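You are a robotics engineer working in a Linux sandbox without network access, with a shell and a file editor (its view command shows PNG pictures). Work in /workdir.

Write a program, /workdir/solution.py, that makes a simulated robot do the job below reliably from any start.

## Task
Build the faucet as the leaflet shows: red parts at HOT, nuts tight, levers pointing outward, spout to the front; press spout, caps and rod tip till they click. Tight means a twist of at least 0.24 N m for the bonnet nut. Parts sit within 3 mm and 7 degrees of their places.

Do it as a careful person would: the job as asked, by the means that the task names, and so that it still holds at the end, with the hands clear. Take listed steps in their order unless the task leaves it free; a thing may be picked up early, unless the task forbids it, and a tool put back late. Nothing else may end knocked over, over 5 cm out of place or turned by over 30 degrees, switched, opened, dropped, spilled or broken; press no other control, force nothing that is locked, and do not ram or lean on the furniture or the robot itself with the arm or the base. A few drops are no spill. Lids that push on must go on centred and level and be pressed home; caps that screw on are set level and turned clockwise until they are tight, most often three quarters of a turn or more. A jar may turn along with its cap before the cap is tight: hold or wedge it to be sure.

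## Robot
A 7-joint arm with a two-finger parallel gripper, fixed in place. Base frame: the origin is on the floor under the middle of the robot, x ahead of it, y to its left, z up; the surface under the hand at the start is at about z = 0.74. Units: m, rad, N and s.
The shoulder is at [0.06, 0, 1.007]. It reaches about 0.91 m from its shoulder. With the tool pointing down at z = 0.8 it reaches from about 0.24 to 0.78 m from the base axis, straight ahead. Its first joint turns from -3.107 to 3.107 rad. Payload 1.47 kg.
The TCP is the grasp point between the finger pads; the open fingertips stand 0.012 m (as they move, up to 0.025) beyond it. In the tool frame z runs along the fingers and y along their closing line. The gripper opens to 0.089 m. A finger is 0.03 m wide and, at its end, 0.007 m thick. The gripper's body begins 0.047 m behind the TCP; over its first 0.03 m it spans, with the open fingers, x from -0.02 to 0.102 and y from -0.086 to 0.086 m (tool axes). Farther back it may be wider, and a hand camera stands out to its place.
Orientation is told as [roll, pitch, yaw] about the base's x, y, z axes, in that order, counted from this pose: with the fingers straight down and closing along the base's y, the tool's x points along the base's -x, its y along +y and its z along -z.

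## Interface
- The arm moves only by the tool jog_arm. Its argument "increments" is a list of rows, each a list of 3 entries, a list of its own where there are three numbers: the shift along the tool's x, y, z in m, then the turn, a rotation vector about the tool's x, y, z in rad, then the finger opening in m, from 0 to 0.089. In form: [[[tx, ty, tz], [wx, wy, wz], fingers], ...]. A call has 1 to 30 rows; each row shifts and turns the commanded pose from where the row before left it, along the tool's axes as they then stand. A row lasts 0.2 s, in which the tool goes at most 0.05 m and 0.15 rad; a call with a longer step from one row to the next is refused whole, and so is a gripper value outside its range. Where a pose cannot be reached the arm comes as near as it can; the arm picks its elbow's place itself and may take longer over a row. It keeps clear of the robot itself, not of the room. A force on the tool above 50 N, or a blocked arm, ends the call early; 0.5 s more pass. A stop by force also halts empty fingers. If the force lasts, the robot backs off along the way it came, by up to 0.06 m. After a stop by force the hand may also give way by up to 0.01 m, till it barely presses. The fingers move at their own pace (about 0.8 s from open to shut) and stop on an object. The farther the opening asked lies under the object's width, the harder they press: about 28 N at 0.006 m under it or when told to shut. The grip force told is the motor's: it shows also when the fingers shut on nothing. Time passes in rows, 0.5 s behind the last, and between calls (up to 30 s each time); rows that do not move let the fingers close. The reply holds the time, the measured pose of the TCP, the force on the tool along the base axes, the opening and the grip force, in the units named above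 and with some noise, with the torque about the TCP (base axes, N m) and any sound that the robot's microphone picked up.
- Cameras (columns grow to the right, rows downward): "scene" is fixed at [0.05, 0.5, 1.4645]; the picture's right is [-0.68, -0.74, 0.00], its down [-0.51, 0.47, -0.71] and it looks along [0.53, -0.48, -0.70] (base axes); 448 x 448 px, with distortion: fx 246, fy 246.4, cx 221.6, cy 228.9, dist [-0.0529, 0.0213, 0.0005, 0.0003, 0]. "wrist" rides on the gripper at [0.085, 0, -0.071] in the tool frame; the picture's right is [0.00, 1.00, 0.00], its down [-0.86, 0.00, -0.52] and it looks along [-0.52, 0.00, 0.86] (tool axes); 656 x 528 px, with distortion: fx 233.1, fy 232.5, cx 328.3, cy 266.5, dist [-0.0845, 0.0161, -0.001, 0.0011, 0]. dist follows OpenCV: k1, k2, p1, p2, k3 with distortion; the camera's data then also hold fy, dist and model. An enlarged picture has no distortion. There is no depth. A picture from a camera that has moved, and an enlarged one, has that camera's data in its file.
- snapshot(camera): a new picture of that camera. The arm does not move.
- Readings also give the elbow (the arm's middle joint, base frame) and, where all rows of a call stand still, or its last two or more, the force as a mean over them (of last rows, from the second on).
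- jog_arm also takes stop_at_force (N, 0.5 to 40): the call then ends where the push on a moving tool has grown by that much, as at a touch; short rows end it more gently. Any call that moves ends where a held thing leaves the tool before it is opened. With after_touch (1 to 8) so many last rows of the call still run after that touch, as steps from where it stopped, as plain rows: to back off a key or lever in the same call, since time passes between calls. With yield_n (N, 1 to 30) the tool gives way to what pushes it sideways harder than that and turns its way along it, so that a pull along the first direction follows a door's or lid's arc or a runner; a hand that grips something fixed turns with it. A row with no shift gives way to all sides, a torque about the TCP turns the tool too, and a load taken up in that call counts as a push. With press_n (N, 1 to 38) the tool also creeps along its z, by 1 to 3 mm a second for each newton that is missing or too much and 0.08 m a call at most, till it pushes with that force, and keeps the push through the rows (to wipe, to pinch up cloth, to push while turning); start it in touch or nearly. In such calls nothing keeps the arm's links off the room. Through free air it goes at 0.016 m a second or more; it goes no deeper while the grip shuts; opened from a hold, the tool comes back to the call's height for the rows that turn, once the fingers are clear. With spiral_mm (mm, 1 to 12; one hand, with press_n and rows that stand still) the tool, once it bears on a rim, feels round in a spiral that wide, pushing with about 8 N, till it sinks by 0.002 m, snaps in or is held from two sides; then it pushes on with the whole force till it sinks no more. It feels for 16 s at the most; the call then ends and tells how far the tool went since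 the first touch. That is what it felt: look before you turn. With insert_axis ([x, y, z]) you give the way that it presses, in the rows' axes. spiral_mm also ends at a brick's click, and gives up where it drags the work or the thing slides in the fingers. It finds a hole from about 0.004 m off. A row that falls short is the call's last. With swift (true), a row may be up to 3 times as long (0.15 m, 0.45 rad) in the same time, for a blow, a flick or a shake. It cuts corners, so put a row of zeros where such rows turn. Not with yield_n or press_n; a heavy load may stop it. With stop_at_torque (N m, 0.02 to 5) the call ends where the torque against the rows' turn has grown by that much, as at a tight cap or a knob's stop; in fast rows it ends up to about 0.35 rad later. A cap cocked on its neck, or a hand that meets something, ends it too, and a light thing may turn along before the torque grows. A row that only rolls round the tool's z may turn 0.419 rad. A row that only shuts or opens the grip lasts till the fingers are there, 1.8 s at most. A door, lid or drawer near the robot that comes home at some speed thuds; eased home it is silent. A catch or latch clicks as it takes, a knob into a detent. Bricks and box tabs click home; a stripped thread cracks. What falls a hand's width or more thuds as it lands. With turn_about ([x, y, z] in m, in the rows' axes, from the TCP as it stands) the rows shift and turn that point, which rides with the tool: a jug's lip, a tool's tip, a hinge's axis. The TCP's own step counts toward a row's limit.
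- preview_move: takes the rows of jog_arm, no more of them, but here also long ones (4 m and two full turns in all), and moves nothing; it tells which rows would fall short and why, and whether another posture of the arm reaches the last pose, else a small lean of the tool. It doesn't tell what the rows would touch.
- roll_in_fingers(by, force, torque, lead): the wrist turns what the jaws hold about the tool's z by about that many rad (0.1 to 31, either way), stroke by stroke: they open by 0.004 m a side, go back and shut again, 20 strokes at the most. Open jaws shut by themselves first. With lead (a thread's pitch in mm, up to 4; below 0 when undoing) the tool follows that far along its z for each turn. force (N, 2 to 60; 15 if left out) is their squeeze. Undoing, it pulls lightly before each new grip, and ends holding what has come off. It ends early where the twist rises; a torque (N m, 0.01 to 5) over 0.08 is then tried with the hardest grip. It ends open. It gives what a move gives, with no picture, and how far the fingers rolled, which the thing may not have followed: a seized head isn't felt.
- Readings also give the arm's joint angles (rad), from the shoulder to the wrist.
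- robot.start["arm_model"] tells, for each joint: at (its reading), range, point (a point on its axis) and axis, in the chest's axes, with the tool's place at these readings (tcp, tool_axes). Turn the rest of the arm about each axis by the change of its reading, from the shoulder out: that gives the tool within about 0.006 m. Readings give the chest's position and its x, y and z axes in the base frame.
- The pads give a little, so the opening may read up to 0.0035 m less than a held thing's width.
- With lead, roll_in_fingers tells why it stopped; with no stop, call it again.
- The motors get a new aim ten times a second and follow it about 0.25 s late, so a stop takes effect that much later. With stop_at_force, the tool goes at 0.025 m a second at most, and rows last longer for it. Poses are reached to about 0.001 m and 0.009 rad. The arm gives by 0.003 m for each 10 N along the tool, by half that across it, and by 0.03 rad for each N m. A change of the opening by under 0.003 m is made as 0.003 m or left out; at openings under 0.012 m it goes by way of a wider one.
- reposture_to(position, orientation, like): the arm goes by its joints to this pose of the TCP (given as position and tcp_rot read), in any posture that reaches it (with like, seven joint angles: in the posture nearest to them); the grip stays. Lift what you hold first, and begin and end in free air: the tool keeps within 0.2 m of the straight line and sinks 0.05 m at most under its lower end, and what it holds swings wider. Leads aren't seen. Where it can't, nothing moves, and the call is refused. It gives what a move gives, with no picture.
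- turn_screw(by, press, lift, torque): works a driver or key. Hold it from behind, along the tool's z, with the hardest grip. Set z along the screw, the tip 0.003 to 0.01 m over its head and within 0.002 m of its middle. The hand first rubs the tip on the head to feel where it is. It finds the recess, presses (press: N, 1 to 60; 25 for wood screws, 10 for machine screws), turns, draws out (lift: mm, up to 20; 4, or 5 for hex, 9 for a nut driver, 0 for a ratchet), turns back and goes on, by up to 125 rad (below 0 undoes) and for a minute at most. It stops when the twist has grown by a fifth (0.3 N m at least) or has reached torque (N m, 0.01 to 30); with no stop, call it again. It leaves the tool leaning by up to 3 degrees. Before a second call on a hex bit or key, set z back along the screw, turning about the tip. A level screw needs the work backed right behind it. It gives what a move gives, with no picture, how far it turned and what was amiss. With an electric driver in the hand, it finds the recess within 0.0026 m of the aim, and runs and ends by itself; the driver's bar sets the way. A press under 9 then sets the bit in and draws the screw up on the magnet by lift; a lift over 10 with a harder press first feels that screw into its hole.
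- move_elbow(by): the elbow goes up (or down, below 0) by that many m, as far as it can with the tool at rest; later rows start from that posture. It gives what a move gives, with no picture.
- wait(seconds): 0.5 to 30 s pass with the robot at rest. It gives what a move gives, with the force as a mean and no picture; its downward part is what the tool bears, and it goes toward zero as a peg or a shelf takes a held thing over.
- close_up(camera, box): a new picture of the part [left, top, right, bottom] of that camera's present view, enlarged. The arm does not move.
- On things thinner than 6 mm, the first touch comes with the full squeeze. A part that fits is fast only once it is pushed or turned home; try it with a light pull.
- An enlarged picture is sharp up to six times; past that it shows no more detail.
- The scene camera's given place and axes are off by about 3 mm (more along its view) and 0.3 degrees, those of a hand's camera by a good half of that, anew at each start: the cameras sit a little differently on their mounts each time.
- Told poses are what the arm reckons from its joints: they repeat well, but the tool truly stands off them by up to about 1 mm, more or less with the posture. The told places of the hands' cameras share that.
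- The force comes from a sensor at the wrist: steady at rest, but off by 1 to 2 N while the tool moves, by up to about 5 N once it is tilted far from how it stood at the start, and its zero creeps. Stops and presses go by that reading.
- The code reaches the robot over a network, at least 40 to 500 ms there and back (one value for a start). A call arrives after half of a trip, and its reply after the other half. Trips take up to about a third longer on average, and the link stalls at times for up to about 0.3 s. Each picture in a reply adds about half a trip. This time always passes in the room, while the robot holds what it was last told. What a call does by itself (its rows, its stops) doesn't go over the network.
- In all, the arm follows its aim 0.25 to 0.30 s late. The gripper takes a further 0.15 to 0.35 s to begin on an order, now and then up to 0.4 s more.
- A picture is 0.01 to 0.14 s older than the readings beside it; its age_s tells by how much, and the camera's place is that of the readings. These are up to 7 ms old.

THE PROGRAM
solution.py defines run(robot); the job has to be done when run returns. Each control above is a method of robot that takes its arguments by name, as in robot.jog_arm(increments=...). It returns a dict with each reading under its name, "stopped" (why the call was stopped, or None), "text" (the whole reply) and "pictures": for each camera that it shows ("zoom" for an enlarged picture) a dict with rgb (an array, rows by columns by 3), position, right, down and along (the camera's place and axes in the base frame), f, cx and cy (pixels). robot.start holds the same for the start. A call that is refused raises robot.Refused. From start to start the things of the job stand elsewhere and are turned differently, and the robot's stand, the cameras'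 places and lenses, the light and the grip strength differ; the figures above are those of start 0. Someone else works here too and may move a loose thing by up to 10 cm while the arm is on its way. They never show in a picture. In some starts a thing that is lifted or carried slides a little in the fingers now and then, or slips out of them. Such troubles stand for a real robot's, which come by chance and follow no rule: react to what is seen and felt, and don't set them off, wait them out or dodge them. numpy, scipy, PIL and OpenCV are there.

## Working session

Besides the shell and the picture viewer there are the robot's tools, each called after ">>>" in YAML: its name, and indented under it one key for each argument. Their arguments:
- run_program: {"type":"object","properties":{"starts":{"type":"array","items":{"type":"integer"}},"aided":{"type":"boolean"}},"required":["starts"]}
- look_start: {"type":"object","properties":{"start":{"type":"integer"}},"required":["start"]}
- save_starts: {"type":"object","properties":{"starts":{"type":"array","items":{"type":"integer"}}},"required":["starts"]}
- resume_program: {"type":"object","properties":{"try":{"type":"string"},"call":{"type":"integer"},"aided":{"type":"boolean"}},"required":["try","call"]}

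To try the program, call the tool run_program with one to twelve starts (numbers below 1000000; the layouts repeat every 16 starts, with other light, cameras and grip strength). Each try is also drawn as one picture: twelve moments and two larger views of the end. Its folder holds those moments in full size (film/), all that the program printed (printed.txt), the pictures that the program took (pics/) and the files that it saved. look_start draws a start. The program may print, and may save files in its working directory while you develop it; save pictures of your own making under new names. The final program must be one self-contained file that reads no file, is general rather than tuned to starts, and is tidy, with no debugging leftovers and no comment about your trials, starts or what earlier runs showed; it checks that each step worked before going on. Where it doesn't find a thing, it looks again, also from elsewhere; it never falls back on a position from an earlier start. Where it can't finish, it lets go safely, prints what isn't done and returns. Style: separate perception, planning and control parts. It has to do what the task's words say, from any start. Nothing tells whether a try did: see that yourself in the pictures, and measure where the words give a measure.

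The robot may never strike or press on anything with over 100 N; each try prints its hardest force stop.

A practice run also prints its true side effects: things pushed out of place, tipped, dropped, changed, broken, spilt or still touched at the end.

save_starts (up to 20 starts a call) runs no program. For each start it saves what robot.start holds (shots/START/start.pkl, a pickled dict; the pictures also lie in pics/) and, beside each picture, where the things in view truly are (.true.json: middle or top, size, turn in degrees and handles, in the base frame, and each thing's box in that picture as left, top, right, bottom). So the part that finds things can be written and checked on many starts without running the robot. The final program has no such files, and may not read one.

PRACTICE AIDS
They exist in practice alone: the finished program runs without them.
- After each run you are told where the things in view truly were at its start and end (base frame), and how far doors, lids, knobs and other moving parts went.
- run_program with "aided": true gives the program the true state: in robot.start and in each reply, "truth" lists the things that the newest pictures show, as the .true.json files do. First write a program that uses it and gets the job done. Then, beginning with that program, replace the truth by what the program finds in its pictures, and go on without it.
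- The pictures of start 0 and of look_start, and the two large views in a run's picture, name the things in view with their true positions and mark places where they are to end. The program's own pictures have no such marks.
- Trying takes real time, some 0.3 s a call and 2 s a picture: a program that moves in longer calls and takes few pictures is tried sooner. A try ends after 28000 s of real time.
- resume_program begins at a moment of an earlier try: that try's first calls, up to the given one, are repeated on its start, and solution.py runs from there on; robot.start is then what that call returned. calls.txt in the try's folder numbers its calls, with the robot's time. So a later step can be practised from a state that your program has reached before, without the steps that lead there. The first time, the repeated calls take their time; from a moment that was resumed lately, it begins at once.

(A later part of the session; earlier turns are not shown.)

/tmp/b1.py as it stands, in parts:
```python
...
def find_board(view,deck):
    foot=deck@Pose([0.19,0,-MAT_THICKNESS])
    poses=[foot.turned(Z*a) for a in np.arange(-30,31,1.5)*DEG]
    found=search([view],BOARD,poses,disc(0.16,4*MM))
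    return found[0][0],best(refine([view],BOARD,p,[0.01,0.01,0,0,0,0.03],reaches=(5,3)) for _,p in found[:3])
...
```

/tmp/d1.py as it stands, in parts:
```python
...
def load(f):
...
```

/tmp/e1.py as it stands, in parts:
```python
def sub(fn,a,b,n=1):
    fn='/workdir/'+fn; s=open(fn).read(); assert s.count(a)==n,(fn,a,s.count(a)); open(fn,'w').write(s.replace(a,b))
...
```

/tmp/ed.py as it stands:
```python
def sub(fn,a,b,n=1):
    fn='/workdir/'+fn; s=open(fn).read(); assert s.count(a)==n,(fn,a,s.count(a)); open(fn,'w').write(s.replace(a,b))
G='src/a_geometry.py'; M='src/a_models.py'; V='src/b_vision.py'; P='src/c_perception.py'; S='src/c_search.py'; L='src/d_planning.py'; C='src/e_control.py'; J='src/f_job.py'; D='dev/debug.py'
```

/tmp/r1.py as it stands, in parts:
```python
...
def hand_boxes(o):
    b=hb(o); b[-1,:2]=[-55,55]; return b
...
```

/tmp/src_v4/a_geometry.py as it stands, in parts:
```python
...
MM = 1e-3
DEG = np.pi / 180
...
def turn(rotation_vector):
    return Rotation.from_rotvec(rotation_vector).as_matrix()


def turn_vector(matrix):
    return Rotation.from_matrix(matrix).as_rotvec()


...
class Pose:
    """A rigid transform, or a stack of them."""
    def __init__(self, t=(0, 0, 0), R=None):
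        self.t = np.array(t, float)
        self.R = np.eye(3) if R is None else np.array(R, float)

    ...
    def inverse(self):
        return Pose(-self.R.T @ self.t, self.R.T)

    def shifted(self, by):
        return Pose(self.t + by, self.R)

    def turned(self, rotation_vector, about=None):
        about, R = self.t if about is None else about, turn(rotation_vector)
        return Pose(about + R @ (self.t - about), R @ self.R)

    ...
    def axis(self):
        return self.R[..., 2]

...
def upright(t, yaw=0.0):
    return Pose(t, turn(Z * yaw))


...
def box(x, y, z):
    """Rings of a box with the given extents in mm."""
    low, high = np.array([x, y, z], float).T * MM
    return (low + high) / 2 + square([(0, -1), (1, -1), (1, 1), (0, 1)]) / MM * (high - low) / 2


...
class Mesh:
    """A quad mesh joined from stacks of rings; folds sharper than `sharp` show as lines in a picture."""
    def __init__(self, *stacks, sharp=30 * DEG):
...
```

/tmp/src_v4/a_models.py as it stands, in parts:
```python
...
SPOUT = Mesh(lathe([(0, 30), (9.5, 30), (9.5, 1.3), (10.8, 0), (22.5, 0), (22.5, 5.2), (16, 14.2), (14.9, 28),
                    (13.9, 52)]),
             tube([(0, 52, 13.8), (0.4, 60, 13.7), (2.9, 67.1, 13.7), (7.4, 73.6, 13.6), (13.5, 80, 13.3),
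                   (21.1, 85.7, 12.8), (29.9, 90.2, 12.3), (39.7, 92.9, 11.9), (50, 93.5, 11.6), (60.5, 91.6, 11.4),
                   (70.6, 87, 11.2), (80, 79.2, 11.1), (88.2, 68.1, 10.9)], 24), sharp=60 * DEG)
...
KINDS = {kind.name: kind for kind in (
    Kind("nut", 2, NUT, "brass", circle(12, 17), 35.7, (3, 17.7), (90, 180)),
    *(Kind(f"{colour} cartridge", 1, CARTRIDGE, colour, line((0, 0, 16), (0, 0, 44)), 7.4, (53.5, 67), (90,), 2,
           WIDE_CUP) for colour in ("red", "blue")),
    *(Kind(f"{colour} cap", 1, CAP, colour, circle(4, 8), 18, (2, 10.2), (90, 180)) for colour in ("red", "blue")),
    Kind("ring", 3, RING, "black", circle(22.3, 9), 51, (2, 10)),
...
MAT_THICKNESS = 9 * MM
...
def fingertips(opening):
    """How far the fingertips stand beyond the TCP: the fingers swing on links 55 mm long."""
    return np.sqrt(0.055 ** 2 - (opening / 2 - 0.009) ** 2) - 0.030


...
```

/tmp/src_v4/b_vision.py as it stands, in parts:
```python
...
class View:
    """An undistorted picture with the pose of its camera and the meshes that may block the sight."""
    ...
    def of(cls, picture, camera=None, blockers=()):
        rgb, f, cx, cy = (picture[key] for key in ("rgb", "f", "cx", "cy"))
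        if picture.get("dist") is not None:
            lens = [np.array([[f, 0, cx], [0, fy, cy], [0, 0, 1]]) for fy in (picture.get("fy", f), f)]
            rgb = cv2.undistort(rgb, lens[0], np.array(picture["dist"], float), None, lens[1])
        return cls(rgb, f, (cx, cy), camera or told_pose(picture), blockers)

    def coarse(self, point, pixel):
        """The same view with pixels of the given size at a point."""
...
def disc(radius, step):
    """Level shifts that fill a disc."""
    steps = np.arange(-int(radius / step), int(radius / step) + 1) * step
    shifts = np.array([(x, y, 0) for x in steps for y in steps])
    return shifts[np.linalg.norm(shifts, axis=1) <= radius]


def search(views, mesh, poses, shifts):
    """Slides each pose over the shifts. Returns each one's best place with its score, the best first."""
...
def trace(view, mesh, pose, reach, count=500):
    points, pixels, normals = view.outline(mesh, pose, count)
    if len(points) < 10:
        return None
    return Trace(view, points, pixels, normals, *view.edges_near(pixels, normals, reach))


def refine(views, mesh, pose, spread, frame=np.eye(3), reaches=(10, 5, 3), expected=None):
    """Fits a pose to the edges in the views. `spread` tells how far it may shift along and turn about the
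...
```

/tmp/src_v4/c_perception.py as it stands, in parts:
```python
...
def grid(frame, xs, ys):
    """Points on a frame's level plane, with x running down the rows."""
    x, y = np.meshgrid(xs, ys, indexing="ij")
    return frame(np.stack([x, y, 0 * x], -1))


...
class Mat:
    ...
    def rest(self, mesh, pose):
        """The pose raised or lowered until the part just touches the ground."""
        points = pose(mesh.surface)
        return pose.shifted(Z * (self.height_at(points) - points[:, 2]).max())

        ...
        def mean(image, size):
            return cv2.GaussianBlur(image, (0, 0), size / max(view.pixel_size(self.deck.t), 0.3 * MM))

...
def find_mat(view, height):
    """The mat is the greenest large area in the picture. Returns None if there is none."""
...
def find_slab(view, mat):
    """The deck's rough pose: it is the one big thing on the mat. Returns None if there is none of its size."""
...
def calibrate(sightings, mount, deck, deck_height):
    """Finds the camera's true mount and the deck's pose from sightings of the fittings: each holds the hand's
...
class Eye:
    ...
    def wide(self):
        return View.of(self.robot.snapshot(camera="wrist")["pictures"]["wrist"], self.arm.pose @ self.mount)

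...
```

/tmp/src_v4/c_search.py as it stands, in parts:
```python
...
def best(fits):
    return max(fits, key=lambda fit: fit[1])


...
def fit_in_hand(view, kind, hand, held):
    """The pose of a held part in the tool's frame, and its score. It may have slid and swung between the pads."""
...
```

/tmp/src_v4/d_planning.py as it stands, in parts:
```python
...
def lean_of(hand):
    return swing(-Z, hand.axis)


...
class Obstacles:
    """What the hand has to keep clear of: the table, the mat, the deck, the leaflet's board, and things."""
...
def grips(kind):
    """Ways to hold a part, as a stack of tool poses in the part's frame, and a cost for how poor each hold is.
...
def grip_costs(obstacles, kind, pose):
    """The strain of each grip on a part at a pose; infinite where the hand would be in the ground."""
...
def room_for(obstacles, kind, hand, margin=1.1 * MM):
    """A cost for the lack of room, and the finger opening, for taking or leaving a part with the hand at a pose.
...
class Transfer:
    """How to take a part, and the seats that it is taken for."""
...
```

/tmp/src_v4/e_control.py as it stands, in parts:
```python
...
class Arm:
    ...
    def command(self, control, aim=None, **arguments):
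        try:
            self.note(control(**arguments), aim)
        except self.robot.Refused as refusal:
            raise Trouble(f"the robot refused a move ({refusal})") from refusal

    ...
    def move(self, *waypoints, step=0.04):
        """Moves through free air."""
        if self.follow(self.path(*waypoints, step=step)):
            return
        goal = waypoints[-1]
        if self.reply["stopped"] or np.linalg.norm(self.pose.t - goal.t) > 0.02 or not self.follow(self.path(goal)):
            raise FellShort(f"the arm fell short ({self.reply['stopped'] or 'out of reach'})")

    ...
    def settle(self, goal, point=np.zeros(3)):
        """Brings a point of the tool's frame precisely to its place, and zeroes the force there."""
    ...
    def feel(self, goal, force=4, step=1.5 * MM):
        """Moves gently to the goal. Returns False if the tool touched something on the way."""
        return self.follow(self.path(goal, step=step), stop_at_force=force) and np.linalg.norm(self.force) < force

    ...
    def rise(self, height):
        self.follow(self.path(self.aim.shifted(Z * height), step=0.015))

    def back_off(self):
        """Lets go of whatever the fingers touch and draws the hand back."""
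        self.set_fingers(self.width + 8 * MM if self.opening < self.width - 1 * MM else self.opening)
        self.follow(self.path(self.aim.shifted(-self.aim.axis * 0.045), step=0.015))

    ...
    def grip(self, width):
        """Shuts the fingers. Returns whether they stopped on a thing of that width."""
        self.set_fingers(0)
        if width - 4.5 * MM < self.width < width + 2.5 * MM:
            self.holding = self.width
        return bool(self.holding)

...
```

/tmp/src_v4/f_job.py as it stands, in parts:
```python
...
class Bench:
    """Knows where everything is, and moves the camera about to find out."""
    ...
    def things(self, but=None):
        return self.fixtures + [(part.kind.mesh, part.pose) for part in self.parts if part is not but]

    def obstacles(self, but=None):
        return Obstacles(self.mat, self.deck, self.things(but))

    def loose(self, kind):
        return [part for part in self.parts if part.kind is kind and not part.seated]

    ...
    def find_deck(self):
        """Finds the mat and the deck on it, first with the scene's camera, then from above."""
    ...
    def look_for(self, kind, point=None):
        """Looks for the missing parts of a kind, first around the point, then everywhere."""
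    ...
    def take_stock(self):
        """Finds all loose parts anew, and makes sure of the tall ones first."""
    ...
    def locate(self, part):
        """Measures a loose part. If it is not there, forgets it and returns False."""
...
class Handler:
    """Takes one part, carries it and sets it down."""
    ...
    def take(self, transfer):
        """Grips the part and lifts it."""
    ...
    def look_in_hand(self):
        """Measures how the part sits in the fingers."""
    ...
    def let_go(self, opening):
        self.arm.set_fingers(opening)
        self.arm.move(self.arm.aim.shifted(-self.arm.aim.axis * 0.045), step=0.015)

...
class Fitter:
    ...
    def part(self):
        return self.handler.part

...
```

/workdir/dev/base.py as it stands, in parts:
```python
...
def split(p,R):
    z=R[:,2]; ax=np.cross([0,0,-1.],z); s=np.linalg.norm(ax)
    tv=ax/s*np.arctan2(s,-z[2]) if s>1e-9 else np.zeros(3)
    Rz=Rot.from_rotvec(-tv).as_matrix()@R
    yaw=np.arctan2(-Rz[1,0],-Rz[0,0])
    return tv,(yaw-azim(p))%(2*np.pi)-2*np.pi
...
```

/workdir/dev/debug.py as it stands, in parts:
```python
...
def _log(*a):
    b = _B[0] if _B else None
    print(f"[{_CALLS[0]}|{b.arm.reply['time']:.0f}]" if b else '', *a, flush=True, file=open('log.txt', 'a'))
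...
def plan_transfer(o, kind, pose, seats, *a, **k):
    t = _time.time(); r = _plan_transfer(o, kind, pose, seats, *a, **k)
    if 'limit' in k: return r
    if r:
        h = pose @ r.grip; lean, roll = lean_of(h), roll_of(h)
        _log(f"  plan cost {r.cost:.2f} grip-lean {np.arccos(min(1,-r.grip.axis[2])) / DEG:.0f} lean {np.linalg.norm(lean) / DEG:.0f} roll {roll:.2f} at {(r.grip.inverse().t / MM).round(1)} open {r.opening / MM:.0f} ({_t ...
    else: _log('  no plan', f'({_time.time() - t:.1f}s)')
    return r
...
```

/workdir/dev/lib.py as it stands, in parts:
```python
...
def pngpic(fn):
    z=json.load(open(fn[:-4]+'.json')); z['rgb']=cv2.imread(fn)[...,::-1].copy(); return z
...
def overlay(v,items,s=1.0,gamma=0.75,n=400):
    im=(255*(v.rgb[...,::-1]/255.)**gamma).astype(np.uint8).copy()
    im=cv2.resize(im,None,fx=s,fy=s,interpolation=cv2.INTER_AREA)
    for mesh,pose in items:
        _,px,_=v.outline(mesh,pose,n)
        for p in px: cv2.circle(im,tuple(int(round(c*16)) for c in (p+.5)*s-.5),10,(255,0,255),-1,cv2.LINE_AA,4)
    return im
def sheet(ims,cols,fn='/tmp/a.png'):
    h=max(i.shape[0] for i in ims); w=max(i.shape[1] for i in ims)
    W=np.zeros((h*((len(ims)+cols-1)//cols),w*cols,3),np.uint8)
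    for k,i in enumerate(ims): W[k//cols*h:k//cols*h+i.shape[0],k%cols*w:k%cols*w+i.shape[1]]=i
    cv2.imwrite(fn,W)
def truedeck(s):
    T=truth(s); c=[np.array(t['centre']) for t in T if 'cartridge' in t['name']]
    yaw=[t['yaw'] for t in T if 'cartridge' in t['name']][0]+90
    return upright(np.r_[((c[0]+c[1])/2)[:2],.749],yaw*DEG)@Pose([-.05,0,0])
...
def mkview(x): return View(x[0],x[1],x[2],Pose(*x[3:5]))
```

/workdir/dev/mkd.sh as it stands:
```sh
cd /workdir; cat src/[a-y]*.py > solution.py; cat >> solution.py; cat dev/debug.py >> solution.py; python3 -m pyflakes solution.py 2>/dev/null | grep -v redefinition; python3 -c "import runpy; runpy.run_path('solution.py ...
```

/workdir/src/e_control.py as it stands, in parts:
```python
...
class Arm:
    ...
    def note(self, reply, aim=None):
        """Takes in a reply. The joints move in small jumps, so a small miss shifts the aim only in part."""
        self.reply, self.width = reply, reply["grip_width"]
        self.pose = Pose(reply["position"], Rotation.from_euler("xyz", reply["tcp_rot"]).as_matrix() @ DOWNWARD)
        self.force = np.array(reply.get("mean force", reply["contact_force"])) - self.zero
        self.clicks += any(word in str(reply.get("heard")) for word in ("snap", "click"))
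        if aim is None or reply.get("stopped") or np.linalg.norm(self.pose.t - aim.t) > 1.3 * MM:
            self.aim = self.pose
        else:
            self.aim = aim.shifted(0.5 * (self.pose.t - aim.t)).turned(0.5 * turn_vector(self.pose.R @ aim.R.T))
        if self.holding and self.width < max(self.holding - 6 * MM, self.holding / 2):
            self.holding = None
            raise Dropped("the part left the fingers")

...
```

View /tmp/a.png

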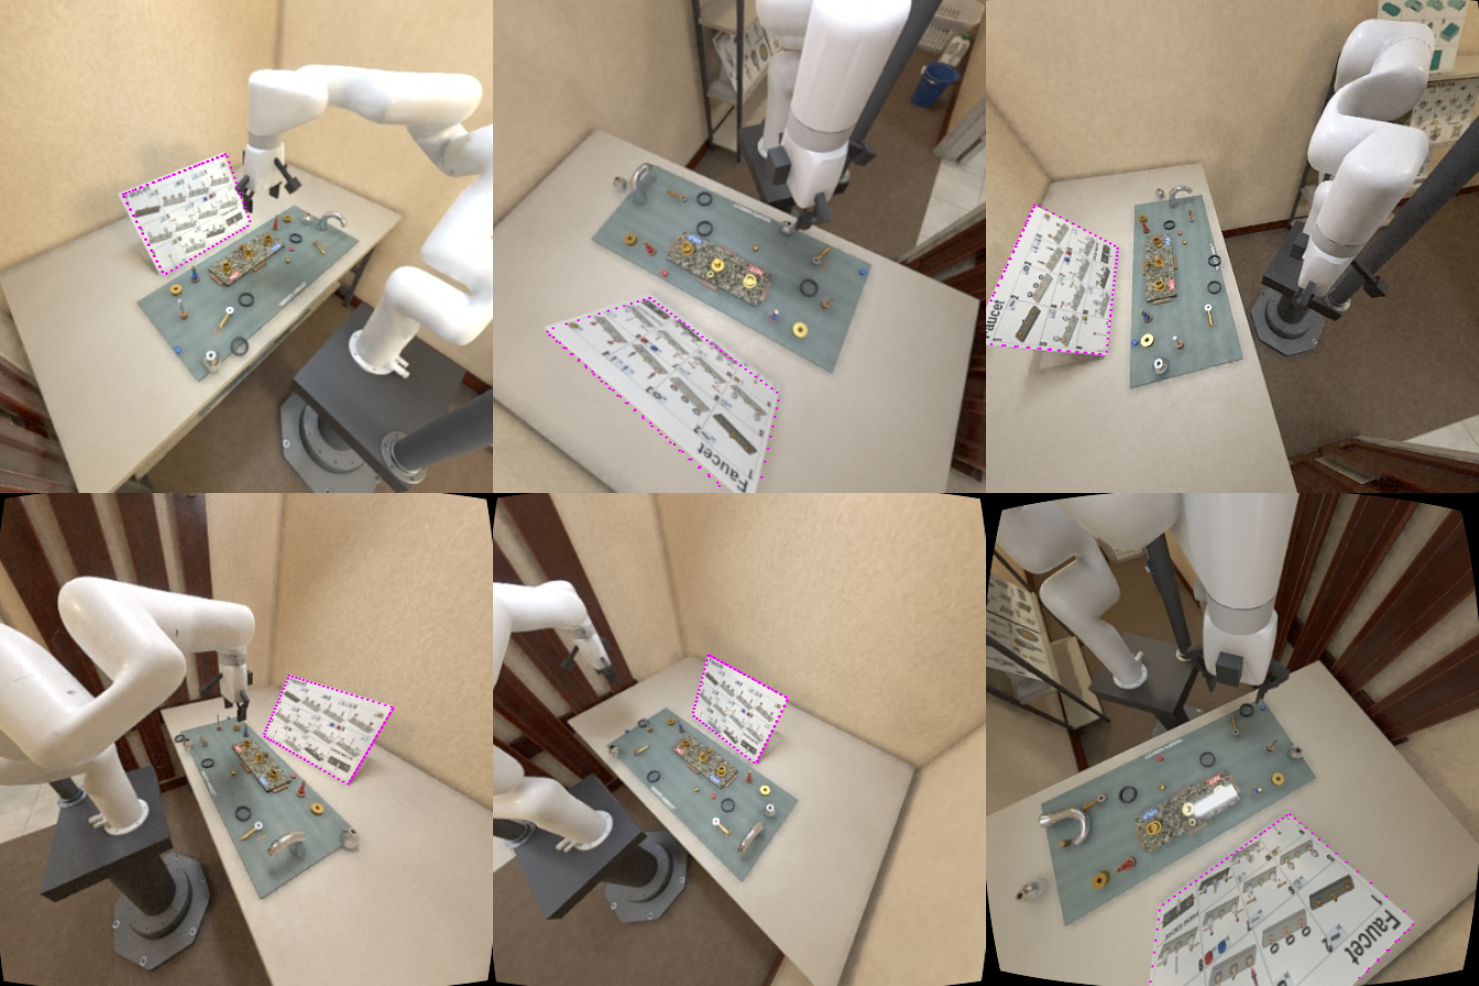

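```bash
cd /workdir && cat /tmp/ed.py - > /tmp/e1.py <<'E'
sub(M,'''TABLE_HEIGHT = 0.74
''','''BOARD_FACE = Pose([0, 0, 5 * MM], turn(Y * 29 * DEG))  # the leaflet leans on a board behind the mat
BOARD = Mesh(BOARD_FACE(box((0, 2), (-210, 210), (0, 297))))
TABLE_HEIGHT = 0.74
''')
sub(P,'''def red_side(view, deck):''','''def find_board(views, deck):
    """The foot of the leaflet's board. If it does not show clearly, places that span all the room behind the mat."""
    foot = deck @ Pose([0.19, 0, -MAT_THICKNESS])
    poses = [foot.turned(Z * angle) for angle in np.arange(-30, 31, 1.5) * DEG]
    fits = [refine(views, BOARD, pose, [0.005, 0.005, 0, 0, 0, 0.02], reaches=(5, 3))
            for _, pose in search(views, BOARD, poses, disc(0.14, 3 * MM))[:3]]
    pose, score = best(fits)
    if score > 0.4 and (deck.inverse() @ pose)(BOARD.vertices)[:, 0].min() > 0.11:
        return [pose]
    return [foot @ Pose([-0.07, aside, 0]) for aside in (-0.12, 0.12)]


def red_side(view, deck):''')
E
python3 /tmp/e1.py; cat > /tmp/b3.py <<'E'
exec(open('/workdir/dev/lib.py').read())
T={0:(242,65,0),4:(272,69,-6),11:(267,73,-1),13:(270,-14,15),14:(232,31,-4),6:(255,47,4)}
runs=sorted(glob.glob('runs/0[23]*_start*'),key=lambda r:(int(r.split('start')[1])%16,r))
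done=set()
for r in runs:
    s=int(r.split('start')[1])
    if s in done: continue
    try: vs=[View.of(pngpic(sorted(glob.glob(r+'/pics/*_scene.png'))[0])),View.of(pngpic(sorted(glob.glob(r+'/pics/0[01]*_wrist.png'))[2]))]
    except Exception as e: continue
    done.add(s); d=truedeck(s); t0=time.time()
    foot = d @ Pose([0.19, 0, -MAT_THICKNESS])
    poses = [foot.turned(Z * angle) for angle in np.arange(-30, 31, 1.5) * DEG]
    F=search(vs, BOARD, poses, disc(0.14, 3 * MM))
    fits = [refine(vs, BOARD, pose, [0.005, 0.005, 0, 0, 0, 0.02], reaches=(5, 3)) for _, pose in F[:3]]
    p,sc=best(fits); o=d.inverse()@p
    print(s,s%16,round(F[0][0],2),round(sc,2),(o([.09,0,0])[:2]/MM).round(),round(o.yaw/DEG,1),T.get(s%16),'near',round(o(BOARD.vertices)[:,0].min()/MM),round(time.time()-t0,1))
E
python3 /tmp/b3.py
```

```text
0 0 0.31 0.7 [260.  73.] -0.5 (242, 65, 0) near 168 2.5
16 0 0.24 0.6 [197.  76.] -0.1 (242, 65, 0) near 107 2.6
1 1 0.26 0.51 [197. -31.] -0.1 None near 107 3.0
2 2 0.23 0.76 [255. -87.] -6.9 None near 141 3.1
3 3 0.14 0.83 [272.  61.] 14.0 None near 134 2.9
4 4 0.24 0.66 [267.  64.] -5.7 (272, 69, -6) near 157 2.8
20 4 0.22 0.51 [199.  98.] 0.2 (272, 69, -6) near 108 3.0
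5 5 0.21 0.71 [270.  10.] 9.9 None near 145 2.9
6 6 0.24 0.52 [199.  30.] 0.1 (255, 47, 4) near 109 3.0
22 6 0.28 0.57 [198.  44.] -0.0 (255, 47, 4) near 108 3.8
7 7 0.27 0.7 [233.  59.] -2.8 None near 133 3.6
8 8 0.21 0.74 [232. -57.] 3.4 None near 130 3.9
9 9 0.22 0.74 [266. -58.] -12.0 None near 134 3.7
25 9 0.26 0.54 [198.  -8.] 0.1 None near 107 3.6
10 10 0.24 0.49 [197. -21.] 0.0 None near 107 3.5
11 11 0.22 0.83 [269.  75.] -1.1 (267, 73, -1) near 175 3.4
27 11 0.2 0.77 [269.  68.] -0.8 (267, 73, -1) near 176 2.6
12 12 0.13 0.41 [148. -21.] 2.6 None near 49 2.2
28 12 0.13 0.39 [146.  44.] 6.0 None near 34 2.4
13 13 0.32 0.76 [270. -11.] 16.3 (270, -14, 15) near 125 2.7
29 13 0.18 0.45 [266. -16.] 14.6 (270, -14, 15) near 126 2.9
14 14 0.33 0.78 [234.  35.] -3.8 (232, 31, -4) near 130 2.8
30 14 0.33 0.78 [229.  33.] -3.9 (232, 31, -4) near 125 3.0
15 15 0.14 0.62 [196.  28.] -0.1 None near 105 3.0
```

```bash
cd /workdir && python3 - <<'E'
import re
s=open('src/c_perception.py').read()
a=s.index('def find_board'); b=s.index('def red_side')
s=s[:a]+'''def find_board(views, deck):
    """The foot of the leaflet's board. If it does not show clearly, places that span all the room behind the mat."""
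    nearest = deck @ Pose([0.118, 0, -MAT_THICKNESS])
    poses = [nearest @ upright([0.21 * abs(np.sin(yaw)), 0, 0], yaw) for yaw in np.arange(-24, 25) * DEG]
    shifts = grid(Pose(R=deck.R), np.arange(0, 0.1, 3 * MM), np.arange(-0.13, 0.13, 3 * MM)).reshape(-1, 3)
    pose, score = best(refine(views, BOARD, pose, [0.003, 0.003, 0, 0, 0, 0.01], reaches=(3, 3))
                       for _, pose in search(views, BOARD, poses, shifts)[:3])
    return [pose] if score > 0.45 else [nearest @ Pose([0, aside, 0]) for aside in (-0.12, 0.12)]


'''+s[b:]
open('src/c_perception.py','w').write(s)
s=open('/tmp/b3.py').read()
a=s.index('    foot = d'); b=s.index('    print(s')
s=s[:a]+'''    F=[[0]]; sc=[]; _b=best
    def best(f): r=_b(f); sc.append(r[1]); return r
    p=find_board(vs,d); best=_b; sc=sc[0]; p=p[0]; o=d.inverse()@p; ims.append(overlay(vs[1],[(BOARD,p)],0.45,n=300)[:120])
'''+s[b:]+'sheet(ims,5)\n'
open('/tmp/b3.py','w').write(s.replace('done=set()','done=set(); ims=[]'))
E
python3 /tmp/b3.py
```

```text
0 0 0 0.7 [260.  73.] -0.5 (242, 65, 0) near 168 2.2
16 0 0 0.78 [237.  63.] -0.3 (242, 65, 0) near 146 1.8
1 1 0 0.81 [251. -64.] -8.2 None near 131 1.7
2 2 0 0.76 [255. -87.] -6.9 None near 141 1.7
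3 3 0 0.83 [272.  61.] 14.0 None near 134 1.7
4 4 0 0.66 [267.  64.] -5.7 (272, 69, -6) near 157 1.7
20 4 0 0.68 [267.  66.] -4.8 (272, 69, -6) near 160 1.5
5 5 0 0.71 [270.  10.] 9.9 None near 145 1.3
6 6 0 0.66 [252.  46.] 3.2 (255, 47, 4) near 151 1.2
22 6 0 0.67 [259.  51.] 4.0 (255, 47, 4) near 155 1.2
7 7 0 0.86 [240.  56.] -4.4 None near 134 1.2
8 8 0 0.74 [232. -57.] 3.4 None near 130 1.2
9 9 0 0.74 [266. -57.] -12.1 None near 134 1.3
25 9 0 0.82 [271. -53.] -11.1 None near 142 1.3
10 10 0 0.72 [245. -26.] -3.0 None near 144 1.3
11 11 0 0.83 [268.  75.] -1.0 (267, 73, -1) near 175 1.2
27 11 0 0.77 [270.  67.] -1.1 (267, 73, -1) near 176 1.3
12 12 0 0.8 [252. -16.] 5.5 None near 142 1.4
28 12 0 0.65 [256. -15.] 6.8 None near 141 1.3
13 13 0 0.76 [270. -11.] 16.3 (270, -14, 15) near 125 1.5
29 13 0 0.45 [266. -16.] 14.6 (270, -14, 15) near 126 1.7
14 14 0 0.78 [234.  35.] -3.8 (232, 31, -4) near 130 1.7
30 14 0 0.78 [229.  33.] -3.9 (232, 31, -4) near 125 1.5
15 15 0 0.81 [240.   6.] -2.5 None near 141 1.5
```

View /tmp/a.png

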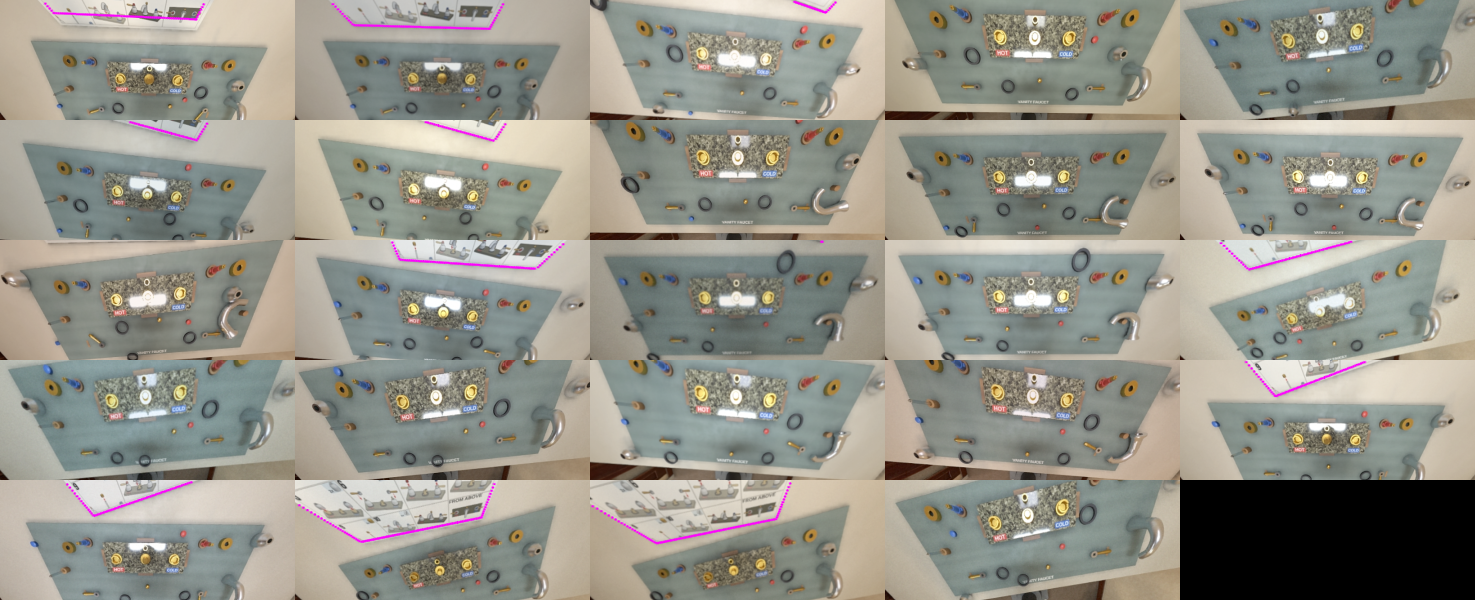

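```bash
cd /workdir && cat /tmp/ed.py - > /tmp/e1.py <<'E'
sub(L,'''    def __init__(self, mat, deck, things):''','''    def __init__(self, mat, deck, boards, things):''')
sub(L,'''        board = mat.frame @ Pose([depth, 0, -MAT_THICKNESS], turn(Y * 0.6))
''','')
sub(L,'''            (board, [[(0, 0.2), (-0.34, 0.34), (0, 0.33)]]))]''','''            *((board @ BOARD_FACE, [[(-0.008, 0.2), (-0.218, 0.218), (-0.1, 0.305)]]) for board in boards))]''')
sub(J,'''self.mat = self.deck = self.valves = None''','''self.mat = self.deck = self.boards = self.valves = None''')
sub(J,'''Obstacles(self.mat, self.deck, self.things(but))''','''Obstacles(self.mat, self.deck, self.boards, self.things(but))''')
sub(J,'''        """Finds the mat and the deck on it, first with the scene's camera, then from above."""''','''        """Finds the mat, the deck and the leaflet's board, first with the scene's camera, then from above."""''')
sub(J,'''            view = self.eye.wide()
            self.mat = find_mat(view, TABLE_HEIGHT + MAT_THICKNESS)
            rough = self.mat and find_slab(view, self.mat)
''','''            wide = self.eye.wide()
            self.mat = find_mat(wide, TABLE_HEIGHT + MAT_THICKNESS)
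            rough = self.mat and find_slab(wide, self.mat)
''')
sub(J,'''                if score > 0.3 and self.valves:
''','''                if score > 0.3 and self.valves:
                    self.boards = find_board([scene, wide], deck)
''')
E
python3 /tmp/e1.py
cat > dev/grip_test.py <<'E'
def patch(grip, width):
    z = np.arange(0, 90, 0.5); p = grip.inverse()(z[:, None] * Z * MM) / MM
    inset = np.minimum(15 - abs(p[:, 0]), fingertips(width * MM) / MM - p[:, 2])
    inset = np.where(p[:, 2] > -20, inset, -1)
    return (z[inset > 0].min(), z[inset > 0].max(), inset.max()) if (inset > 0).any() else (0, 0, 0)
def run(robot):
    bench = Bench(robot); bench.find_deck(); bench.calibrate(); bench.take_stock()
    kind = KINDS['spout']; part = bench.loose(kind)[0]; arm = bench.arm
    kind.band = (35, 66); stack, costs = grips(kind); kind.band = (35, 56)
    P = np.array([patch(stack[k], 28.8) for k in range(len(costs))])
    for lo in (30, 35, 40, 44, 48, 52, 26, 38, 46):
        try:
            bench.locate(part); o = bench.obstacles(part)
            c = grip_costs(o, kind, part.pose) * 0.5 + abs(P[:, 0] - lo) * 0.5 + np.maximum(6 - P[:, 2], 0) * 0.5 + np.maximum(56 - P[:, 1], 0) * .3
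            for k in np.argsort(c)[:300]:
                room = c[k] < 9 and room_for(o, kind, part.pose @ stack[k])
                if room: break
            else:
                _log('none for', lo); continue
            g = stack[k]; _log('GRIP', lo, P[k], 'grip-lean', round(np.arccos(-g.axis[2]) / DEG), 'lean', round(np.linalg.norm(lean_of(part.pose @ g)) / DEG))
            h = Handler(bench, part); start = part.pose
            h.take(Transfer(0, g, room[1], []))
            r = robot.wait(seconds=0.5); T1 = np.array(r['torque']); F1 = np.array(r.get('mean force', r['contact_force'])); hand = arm.pose
            h.look_in_hand(); arm.rise(0.05)
            for amp in (0.02, 0.045, 0.1):
                up = (arm.aim.R.T @ Z * amp).tolist(); dn = [-x for x in up]; z3 = [0, 0, 0]
                arm.command(robot.jog_arm, arm.aim, increments=[[up, z3, 0], [z3, z3, 0], [dn, z3, 0], [z3, z3, 0]] * 2, swift=amp > .05)
                h.look_in_hand()
                if np.trace(h.held.R @ g.R) < 2.9: break
            if np.trace(h.held.R @ g.R) > 2.99: arm.move(hand)
            arm.settle(arm.aim); arm.feel(arm.aim.shifted(-Z * 0.1), force=2.5); part.pose = bench.mat.rest(kind.mesh, arm.pose @ h.held); h.let_go(room[1]); arm.move(hand)
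            r = robot.wait(seconds=0.5); F = F1 - r.get('mean force', r['contact_force']); T = T1 - r['torque']
            _log('  weight', F.round(2), 'T', T.round(3), 'com', (start.inverse()(hand.t - Z * 0.03 + np.cross(F, T) / (F @ F)) / MM).round(1))
            arm.rise(0.08)
            if not bench.locate(part): bench.look_for(kind, part.centre); part = bench.loose(kind)[0]
        except Trouble:
            arm.back_off(); bench.take_stock(); part = bench.loose(kind)[0]
E
cat /tmp/ed.py - > /tmp/e1.py <<'E'
sub(S,'''    slides, pivot = disc(0.012, 0.6 * MM)[:, [0, 2, 1]] @ hand.R.T, held(Z * np.mean(kind.band) * MM)
    widest = 24 if score > 0.45 else 90
    poses = [hand @ held.turned(Y * angle * DEG, pivot) for angle in np.arange(-widest, widest + 1, 3)]
    for _, slid in search([view.coarse(pose(mesh.centre), 0.45 * MM)], mesh, poses, slides)[:3]:
        slid, slid_score = refine([view], mesh, slid, spread * [2, 1, 2, 1, 3, 1], hand.R, reaches=(8, 5, 3))
        if slid_score > score + 0.04:
            pose, score = slid, slid_score
''','''    pivot = held(Z * np.mean(kind.band) * MM)
    for widest, slide, grain in ((24, 0.012, 0.6 * MM), (180, 0.006 + mesh.radius / 3, 0.9 * MM)):
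        poses = [hand @ held.turned(Y * angle * DEG, pivot) for angle in np.arange(-widest, widest + 1, 3)]
        slides = disc(slide, grain)[:, [0, 2, 1]] @ hand.R.T
        for _, slid in search([view.coarse(pose(mesh.centre), 0.75 * grain)], mesh, poses, slides)[:3]:
            slid, slid_score = refine([view], mesh, slid, spread * [2, 1, 2, 1, 3, 1], hand.R, reaches=(8, 5, 3))
            if slid_score > score + 0.04:
                pose, score = slid, slid_score
        if score > 0.48:
            break
''')
E
python3 /tmp/e1.py; cat > /tmp/h1.py <<'E'
exec(open('/workdir/dev/lib.py').read())
ims=[]
for f in sorted(glob.glob('runs/031_start22/o*_hand.pkl')):
    d=pickle.load(open(f,'rb'))
    if d['mesh']!='spout': continue
    v=mkview(d['view']); hand=Pose(*d['hand']); held=Pose(*d['held']); k=KINDS['spout']
    v.blockers=[(Mesh(*(box(*e) for e in hand_boxes(d['width'])[:9])),hand)]
    t0=time.time(); h,s=fit_in_hand(v,k,hand,held); t=[t for t in d['truth'] if 'spout' in t['name']][0]
    print(f[-14:],round(s,2),(turn_vector(h.R@held.R.T)/DEG).round(),(((hand@h)(SPOUT.centre)-t['centre'])/MM).round(1),round((hand@h).tilt/DEG),t['tilt'],round(time.time()-t0))
    ims.append(overlay(v,[(SPOUT,hand@h)],.6))
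sheet(ims,3)
E
python3 /tmp/h1.py; sh dev/mkd.sh < dev/grip_test.py
```

```text
/o088_hand.pkl 0.82 [  2. -81.   1.] [-3.3  3.3 -1.6] 81 82 2
/o095_hand.pkl 0.8 [  1. -73.  -1.] [-2.5  3.  -0.7] 73 73 2
/o096_hand.pkl 0.71 [ 1. 11. -1.] [-4.1  1.2  0.6] 84 83 2
/o109_hand.pkl 0.74 [  2. -72.   1.] [ 0.3  1.6 -2.6] 72 72 2
/o110_hand.pkl 0.66 [ 0. 12.  1.] [-1.6  2.1 -0.9] 84 82 2
/o111_hand.pkl 0.65 [ 1. 18.  1.] [-1.2  2.3 -1. ] 78 76 2
```

>>> run_program:
  starts: [22,28]
  aided: true

```text
start 22: the program ran to its end; ended at 809 s after 340 calls; force stops 0; side effects: none; picture: runs/032_start22/film.png
truly, at the start (base frame, m): red cartridge middle [0.626, 0.287, 0.785], turned -45.0 degrees; chrome bell cover middle [0.752, 0.074, 0.762], turned 150.0 degrees; faucet lever middle [0.513, 0.117, 0.757], turned -45.0 degrees; blue cartridge middle [0.343, 0.569, 0.785], turned -45.0 degrees; chrome bell cover middle [0.193, 0.656, 0.771], turned -4.0 degrees; faucet lever middle [0.157, 0.444, 0.757], turned -154.0 degrees; black base ring middle [0.083, 0.469, 0.754], turned 36.0 degrees; black base ring middle [0.292, 0.394, 0.754], turned 152.0 degrees; black base ring middle [0.464, 0.199, 0.754], turned 59.0 degrees; drain lift rod middle [0.198, 0.58, 0.794], turned -45.0 degrees; bonnet nut middle [0.679, 0.234, 0.758], turned -45.0 degrees; red index cap middle [0.334, 0.246, 0.755], turned 116.0 degrees; bonnet nut middle [0.29, 0.622, 0.758], turned -45.0 degrees; blue index cap middle [0.058, 0.523, 0.755], turned 131.0 degrees; faucet spout middle [0.59, 0.088, 0.765], turned -65.0 degrees; brass rod tip middle [0.415, 0.292, 0.757], turned 75.0 degrees
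truly, at the end (base frame, m): red cartridge middle [0.626, 0.287, 0.785], turned -45.0 degrees; chrome bell cover middle [0.752, 0.074, 0.762], turned 150.0 degrees; faucet lever middle [0.506, 0.117, 0.757], turned -57.0 degrees; blue cartridge middle [0.343, 0.569, 0.785], turned -45.0 degrees; chrome bell cover middle [0.193, 0.656, 0.771], turned -4.0 degrees; faucet lever middle [0.157, 0.444, 0.757], turned -154.0 degrees; black base ring middle [0.083, 0.469, 0.754], turned 36.0 degrees; black base ring middle [0.292, 0.394, 0.754], turned 152.0 degrees; black base ring middle [0.464, 0.199, 0.754], turned 59.0 degrees; drain lift rod middle [0.198, 0.58, 0.794], turned -45.0 degrees; bonnet nut middle [0.679, 0.234, 0.758], turned -45.0 degrees; red index cap middle [0.334, 0.246, 0.755], turned 116.0 degrees; bonnet nut middle [0.29, 0.622, 0.758], turned -45.0 degrees; blue index cap middle [0.058, 0.523, 0.755], turned 131.0 degrees; faucet spout middle [0.581, 0.084, 0.765], turned -82.0 degrees; brass rod tip middle [0.415, 0.292, 0.757], turned 75.0 degrees

start 28: the program ran to its end; ended at 738 s after 351 calls; force stops 0; side effects: none; picture: runs/032_start28/film.png
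truly, at the start (base frame, m): red cartridge middle [0.626, 0.357, 0.785], turned -45.0 degrees; chrome bell cover middle [0.799, 0.211, 0.762], turned 99.0 degrees; faucet lever middle [0.528, 0.199, 0.757], turned 117.0 degrees; blue cartridge middle [0.343, 0.64, 0.785], turned -45.0 degrees; chrome bell cover middle [0.013, 0.601, 0.768], turned -123.0 degrees; faucet lever middle [0.173, 0.527, 0.757], turned 135.0 degrees; black base ring middle [0.114, 0.489, 0.754], turned -35.0 degrees; black base ring middle [0.419, 0.226, 0.754], turned 95.0 degrees; black base ring middle [0.562, 0.28, 0.754], turned -45.0 degrees; drain lift rod middle [0.198, 0.651, 0.794], turned -45.0 degrees; bonnet nut middle [0.684, 0.294, 0.758], turned 58.0 degrees; red index cap middle [0.469, 0.32, 0.755], turned -146.0 degrees; bonnet nut middle [0.29, 0.693, 0.758], turned -45.0 degrees; blue index cap middle [0.111, 0.665, 0.755], turned -48.0 degrees; faucet spout middle [0.608, 0.115, 0.765], turned 50.0 degrees; brass rod tip middle [0.317, 0.34, 0.757], turned 174.0 degrees
truly, at the end (base frame, m): red cartridge middle [0.626, 0.357, 0.785], turned -45.0 degrees; chrome bell cover middle [0.799, 0.211, 0.762], turned 99.0 degrees; faucet lever middle [0.528, 0.199, 0.757], turned 117.0 degrees; blue cartridge middle [0.343, 0.64, 0.785], turned -45.0 degrees; chrome bell cover middle [0.013, 0.601, 0.768], turned -124.0 degrees; faucet lever middle [0.173, 0.527, 0.757], turned 135.0 degrees; black base ring middle [0.114, 0.489, 0.754], turned -35.0 degrees; black base ring middle [0.419, 0.226, 0.754], turned 95.0 degrees; black base ring middle [0.562, 0.28, 0.754], turned -45.0 degrees; drain lift rod middle [0.198, 0.651, 0.794], turned -45.0 degrees; bonnet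 nut middle [0.684, 0.294, 0.758], turned 58.0 degrees; red index cap middle [0.469, 0.32, 0.755], turned -146.0 degrees; bonnet nut middle [0.29, 0.693, 0.758], turned -45.0 degrees; blue index cap middle [0.111, 0.665, 0.755], turned -48.0 degrees; faucet spout middle [0.62, 0.095, 0.766], turned 129.0 degrees; brass rod tip middle [0.317, 0.34, 0.757], turned 174.0 degrees
```

```bash
cd /workdir && for s in 22 28; do grep -E "GRIP|none|grip |in_hand|weight|TROUBLE" runs/032_start$s/log.txt | sed -E 's/\s+/ /g; s/err.*//; s/np.float64//g' | cut -c1-130; echo; done
```

```text
[54|146] GRIP 30 [30.5 60.5 7.03617419] grip-lean 101 lean 5
[59|158] grip 29.6 of 28.8 F [0.6 0.4 0.3] 27.5N
[62|160] in_hand spout s=0.78 d(tool)=[-1.3 0.7 -0.4] r=[ 0.9 0.4 -1.9] 
[65|167] in_hand spout s=0.82 d(tool)=[-0. -0. -0.1] r=[ 0.4 0.1 -0. ] 
[67|170] in_hand spout s=0.81 d(tool)=[-0. -0. -0.] r=[ 0. 0. -0.] 
[69|174] in_hand spout s=0.82 d(tool)=[-0. 0. -0.] r=[ 0. -0. -0.] 
[76|188] weight [-0.02 0.02 -2.34] T [-0.04 0.01 0. ] com [ 13.2 -20.9 52.5]
[85|206] GRIP 35 [35.5 65.5 6.17293248] grip-lean 101 lean 5
[90|218] grip 30.0 of 28.8 F [ 0.8 -0.9 0.6] 28.2N
[93|220] in_hand spout s=0.62 d(tool)=[-2.8 -0.1 -1.2] r=[ 0.5 -0.3 -3. ] 
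[96|226] in_hand spout s=0.68 d(tool)=[-0.7 0.6 0.6] r=[ 0.4 0.4 -0.8] 
[98|230] in_hand spout s=0.81 d(tool)=[-0.6 0.7 0.4] r=[ 0.4 0.3 -0.8] 
[100|234] in_hand spout s=0.81 d(tool)=[-0.1 0.1 0. ] r=[ 0. 0. -0.1] 
[110|251] weight [-0.28 -0.3 -1.98] T [-0.03 -0.02 -0.01] com [ 2.3 -20.8 62.3]
[119|269] GRIP 40 [40. 62. 6.03073373] grip-lean 112 lean 17
[126|284] grip 29.2 of 28.8 F [ 0.9 -0.1 2. ] 27.9N
[129|286] in_hand spout s=0.77 d(tool)=[0.1 0.2 2. ] r=[ 1.3 13. -2.2] 
[132|293] in_hand spout s=0.78 d(tool)=[ 0. -0. 0.2] r=[ 0.3 0.5 -0.1] 
[134|296] in_hand spout s=0.78 d(tool)=[ 0. -0. 0.] r=[ 0. 0.2 -0. ] 
[136|300] in_hand spout s=0.78 d(tool)=[ 0.1 -0. 0.1] r=[0. 0.4 0. ] 
[143|319] weight [-0.23 -0.57 -2.1 ] T [ 0.01 -0.03 -0.03] com [-11.7 -23.5 49.2]
[152|337] GRIP 44 [44.5 68.5 6.61731657] grip-lean 112 lean 16
[157|349] TROUBLE something is in the way at the spout at [0.557 0.059 0.789] in ['_run_code', '<module>', 'run', 'run', 'take']
[183|430] GRIP 48 [47. 68.5 5.8519497] grip-lean 112 lean 17
[190|446] TROUBLE something is in the way at the spout at [0.556 0.062 0.791] in ['_run_code', '<module>', 'run', 'run', 'take']
[216|531] GRIP 52 [49. 64.5 5.64264069] grip-lean 45 lean 50
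[220|543] TROUBLE something is in the way at the spout at [0.539 0.077 0.796] in ['_run_code', '<module>', 'run', 'run', 'take']
[246|623] GRIP 26 [26.5 56.5 6.1116258] grip-lean 101 lean 7
[254|641] grip 29.6 of 28.8 F [0.3 0.1 0.3] 27.4N
[257|643] in_hand spout s=0.79 d(tool)=[4.3 0. 8.2] r=[-0.2 19.7 0. ] 
[260|650] in_hand spout s=0.79 d(tool)=[ 0. -0. 0.] r=[0.1 0.1 0. ] 
[267|667] weight [ 0.37 -0.23 -2.19] T [-0.05 0.06 0.02] com [ 31.9 -24. 33.7]
[276|685] GRIP 38 [38. 57.5 6.44442977] grip-lean 56 lean 40
[281|697] grip 28.8 of 28.8 F [ 0.3 -0.5 0.6] 27.8N
[284|699] in_hand spout s=0.79 d(tool)=[-0.4 0.1 -0.9] r=[ 0.6 0.2 -0.6] 
[287|706] in_hand spout s=0.80 d(tool)=[-0.1 -0. 0.1] r=[ 0.4 -0.3 0. ] 
[289|709] in_hand spout s=0.81 d(tool)=[-0.1 -0. 0.1] r=[ 0.1 -0.2 0. ] 
[291|713] in_hand spout s=0.81 d(tool)=[-0. 0. 0.1] r=[0. 0. 0.] 
[301|730] weight [ 0.1 -0.08 -2.72] T [-0.08 -0.01 -0.01] com [ 17.3 -21.8 75.7]
[310|749] GRIP 46 [46. 66. 7.1109127] grip-lean 135 lean 39
[318|767] grip 28.4 of 28.8 F [1.5 0. 2.6] 28.2N
[321|769] in_hand spout s=0.58 d(tool)=[-2. -1.7 0. ] r=[-0.3 -0.8 -2. ] 
[324|776] in_hand spout s=0.61 d(tool)=[-0.5 0.1 -0.3] r=[ 0.1 -0.4 -0.3] 
[326|780] in_hand spout s=0.61 d(tool)=[-0. -0.1 -0.1] r=[ 0.1 -0. 0. ] 
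[328|784] in_hand spout s=0.62 d(tool)=[ 0. -0. 0.] r=[ 0.1 0.1 -0.1] 
[335|797] weight [ 0.2 -0.15 -2.16] T [-0.04 0.02 0.01] com [ 18.3 -18.7 54.9]

[57|165] GRIP 30 [30.5 60.5 7.03617419] grip-lean 101 lean 5
[65|179] grip 29.7 of 28.8 F [0.2 0.3 0.1] 27.7N
[68|180] in_hand spout s=0.78 d(tool)=[-1.6 0.9 -0.2] r=[-0.1 0.1 -2.9] 
[71|185] in_hand spout s=0.75 d(tool)=[-0.1 0. -0. ] r=[ 0.1 -0. -0.1] 
[73|188] in_hand spout s=0.75 d(tool)=[-0. 0. 0.] r=[ 0. -0. 0.] 
[75|192] in_hand spout s=0.75 d(tool)=[ 0. -0. 0.] r=[-0. 0. 0.] 
[82|204] weight [ 0.08 -0.05 -2.01] T [ 0.02 -0.04 0. ] com [ 14. -21.1 59.1]
[91|218] GRIP 35 [35.5 65.5 6.17293248] grip-lean 101 lean 5
[99|230] grip 29.7 of 28.8 F [-0.2 0.9 0.3] 27.5N
[102|231] in_hand spout s=0.51 d(tool)=[-1.7 0.1 -0.1] r=[-0.8 1.1 -2.5] 
[105|236] in_hand spout s=0.56 d(tool)=[-0.5 0.1 0.5] r=[ 0.1 0.1 -0.5] 
[107|239] in_hand spout s=0.55 d(tool)=[-0.3 0.3 0.2] r=[ 0.2 0.1 -0.4] 
[109|242] in_hand spout s=0.62 d(tool)=[-0.5 0.6 0.3] r=[ 0.3 0.3 -0.8] 
[116|254] weight [ 0.13 -0.18 -2. ] T [ 0.07 -0.06 0. ] com [ 14. -27.2 89.8]
[125|268] GRIP 40 [40. 62. 6.03073373] grip-lean 112 lean 16
[131|279] grip 28.8 of 28.8 F [-0.2 1.1 1. ] 27.9N
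[134|281] in_hand spout s=0.40 d(tool)=[ 2.5 -0.1 11.3] r=[-0.3 15.4 -0.9] 
[137|288] in_hand spout s=0.52 d(tool)=[-2. 0.1 -7.9] r=[-0.3 -6.6 -1.2] 
[139|291] in_hand spout s=0.54 d(tool)=[-0. 0.2 0.3] r=[-0.3 0.1 -0.1] 
[141|294] in_hand spout s=0.55 d(tool)=[ 0.1 -0. 0.1] r=[-0.2 0.4 0.2] 
[150|313] weight [ 0.09 -0.02 -2.03] T [ 0. -0.01 -0.02] com [ 6. -20.7 48.2]
[159|328] GRIP 44 [44.5 68.5 6.61731657] grip-lean 112 lean 16
[167|340] grip 28.8 of 28.8 F [0.7 0.6 1.7] 27.4N
[170|341] in_hand spout s=0.41 d(tool)=[-21.9 -0.2 4.2] r=[ 0.6 88.5 -1.2] 
[173|348] in_hand spout s=0.45 d(tool)=[-0.1 -0. -0.1] r=[-0.3 0. -1.4] 
[180|367] weight [-0.09 0.14 -2. ] T [-0.01 -0.09 0.01] com [ 44.3 -23.6 59. ]
[189|411] GRIP 48 [47. 68.5 5.8519497] grip-lean 112 lean 16
[195|423] grip 29.7 of 28.8 F [0.2 0.6 1.8] 27.7N
[198|424] in_hand spout s=0.30 d(tool)=[-14.2 -0.1 5.9] r=[-0.3 29.7 -0.9] 
[198|424] TROUBLE the spout does not show where it should be in the fingers at [0.651 0.091 0.809] in ['_run_code', '<module>', 'r
[220|489] GRIP 52 [47. 61. 3.88744231] grip-lean 68 lean 43
[225|501] grip 28.8 of 28.8 F [0.8 0.3 0.7] 27.7N
[228|502] in_hand spout s=0.57 d(tool)=[-8.6 0. 0.5] r=[-0. -0.3 -1. ] 
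[231|510] in_hand spout s=0.56 d(tool)=[ 4.7 0.1 -0.2] r=[-0.4 -6.4 -1.8] 
[233|515] in_hand spout s=0.77 d(tool)=[ 0.4 0.4 -1.5] r=[ 0.7 4.7 -2.2] 
[235|518] in_hand spout s=0.79 d(tool)=[ 0.1 0.1 -0.1] r=[-0. 0.3 -0. ] 
[244|532] weight [ 0.33 0.04 -2.29] T [ 0.01 -0.01 0.05] com [ 2.8 -24.3 62.7]
[253|548] GRIP 26 [26.5 56.5 9.77861343] grip-lean 101 lean 17
[260|560] grip 29.7 of 28.8 F [ 0.2 -0.3 0.2] 27.9N
[263|562] in_hand spout s=0.80 d(tool)=[-0.4 0.1 -0.2] r=[-0.4 -0.4 -0.4] 
[266|567] in_hand spout s=0.77 d(tool)=[ 0. -0. -0.] r=[-0.1 -0. 0. ] 
[268|570] in_hand spout s=0.78 d(tool)=[ 0. -0. 0.] r=[-0. -0. 0.] 
[270|574] in_hand spout s=0.77 d(tool)=[-0. 0. 0.] r=[-0. 0. -0.1] 
[277|585] weight [ 0.1 0.09 -1.92] T [ 0.04 -0.05 0.01] com [ 23.2 -13.9 62.1]
[286|600] GRIP 38 [38.5 58.5 6.67412155] grip-lean 124 lean 23
[294|613] grip 29.3 of 28.8 F [-0. 0.4 1.6] 27.9N
[297|615] in_hand spout s=0.56 d(tool)=[-1.2 -0.5 0.1] r=[-0.8 1.5 -1.6] 
[300|620] in_hand spout s=0.70 d(tool)=[-0. 1.1 2. ] r=[-1.2 1.4 -0.8] 
[302|623] in_hand spout s=0.70 d(tool)=[ 0.1 0.1 -0.1] r=[-0.8 -0.6 0.6] 
[304|628] in_hand spout s=0.71 d(tool)=[ 0.2 -0. 0. ] r=[-0.5 -0.1 0.5] 
[311|638] weight [ 0.02 -0.04 -1.84] T [ 0.07 -0.06 0. ] com [ 29.8 -22.4 83.7]
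[320|653] GRIP 46 [46. 66. 7.1109127] grip-lean 135 lean 31
[326|666] grip 28.8 of 28.8 F [-0.3 0.8 3.2] 28.1N
[329|668] in_hand spout s=0.32 d(tool)=[-10.8 -0.8 14.9] r=[ 0.2 -5.7 0.3] 
[329|668] TROUBLE the spout does not show where it should be in the fingers at [0.662 0.095 0.805] in ['_run_code', '<module>', 'r
```

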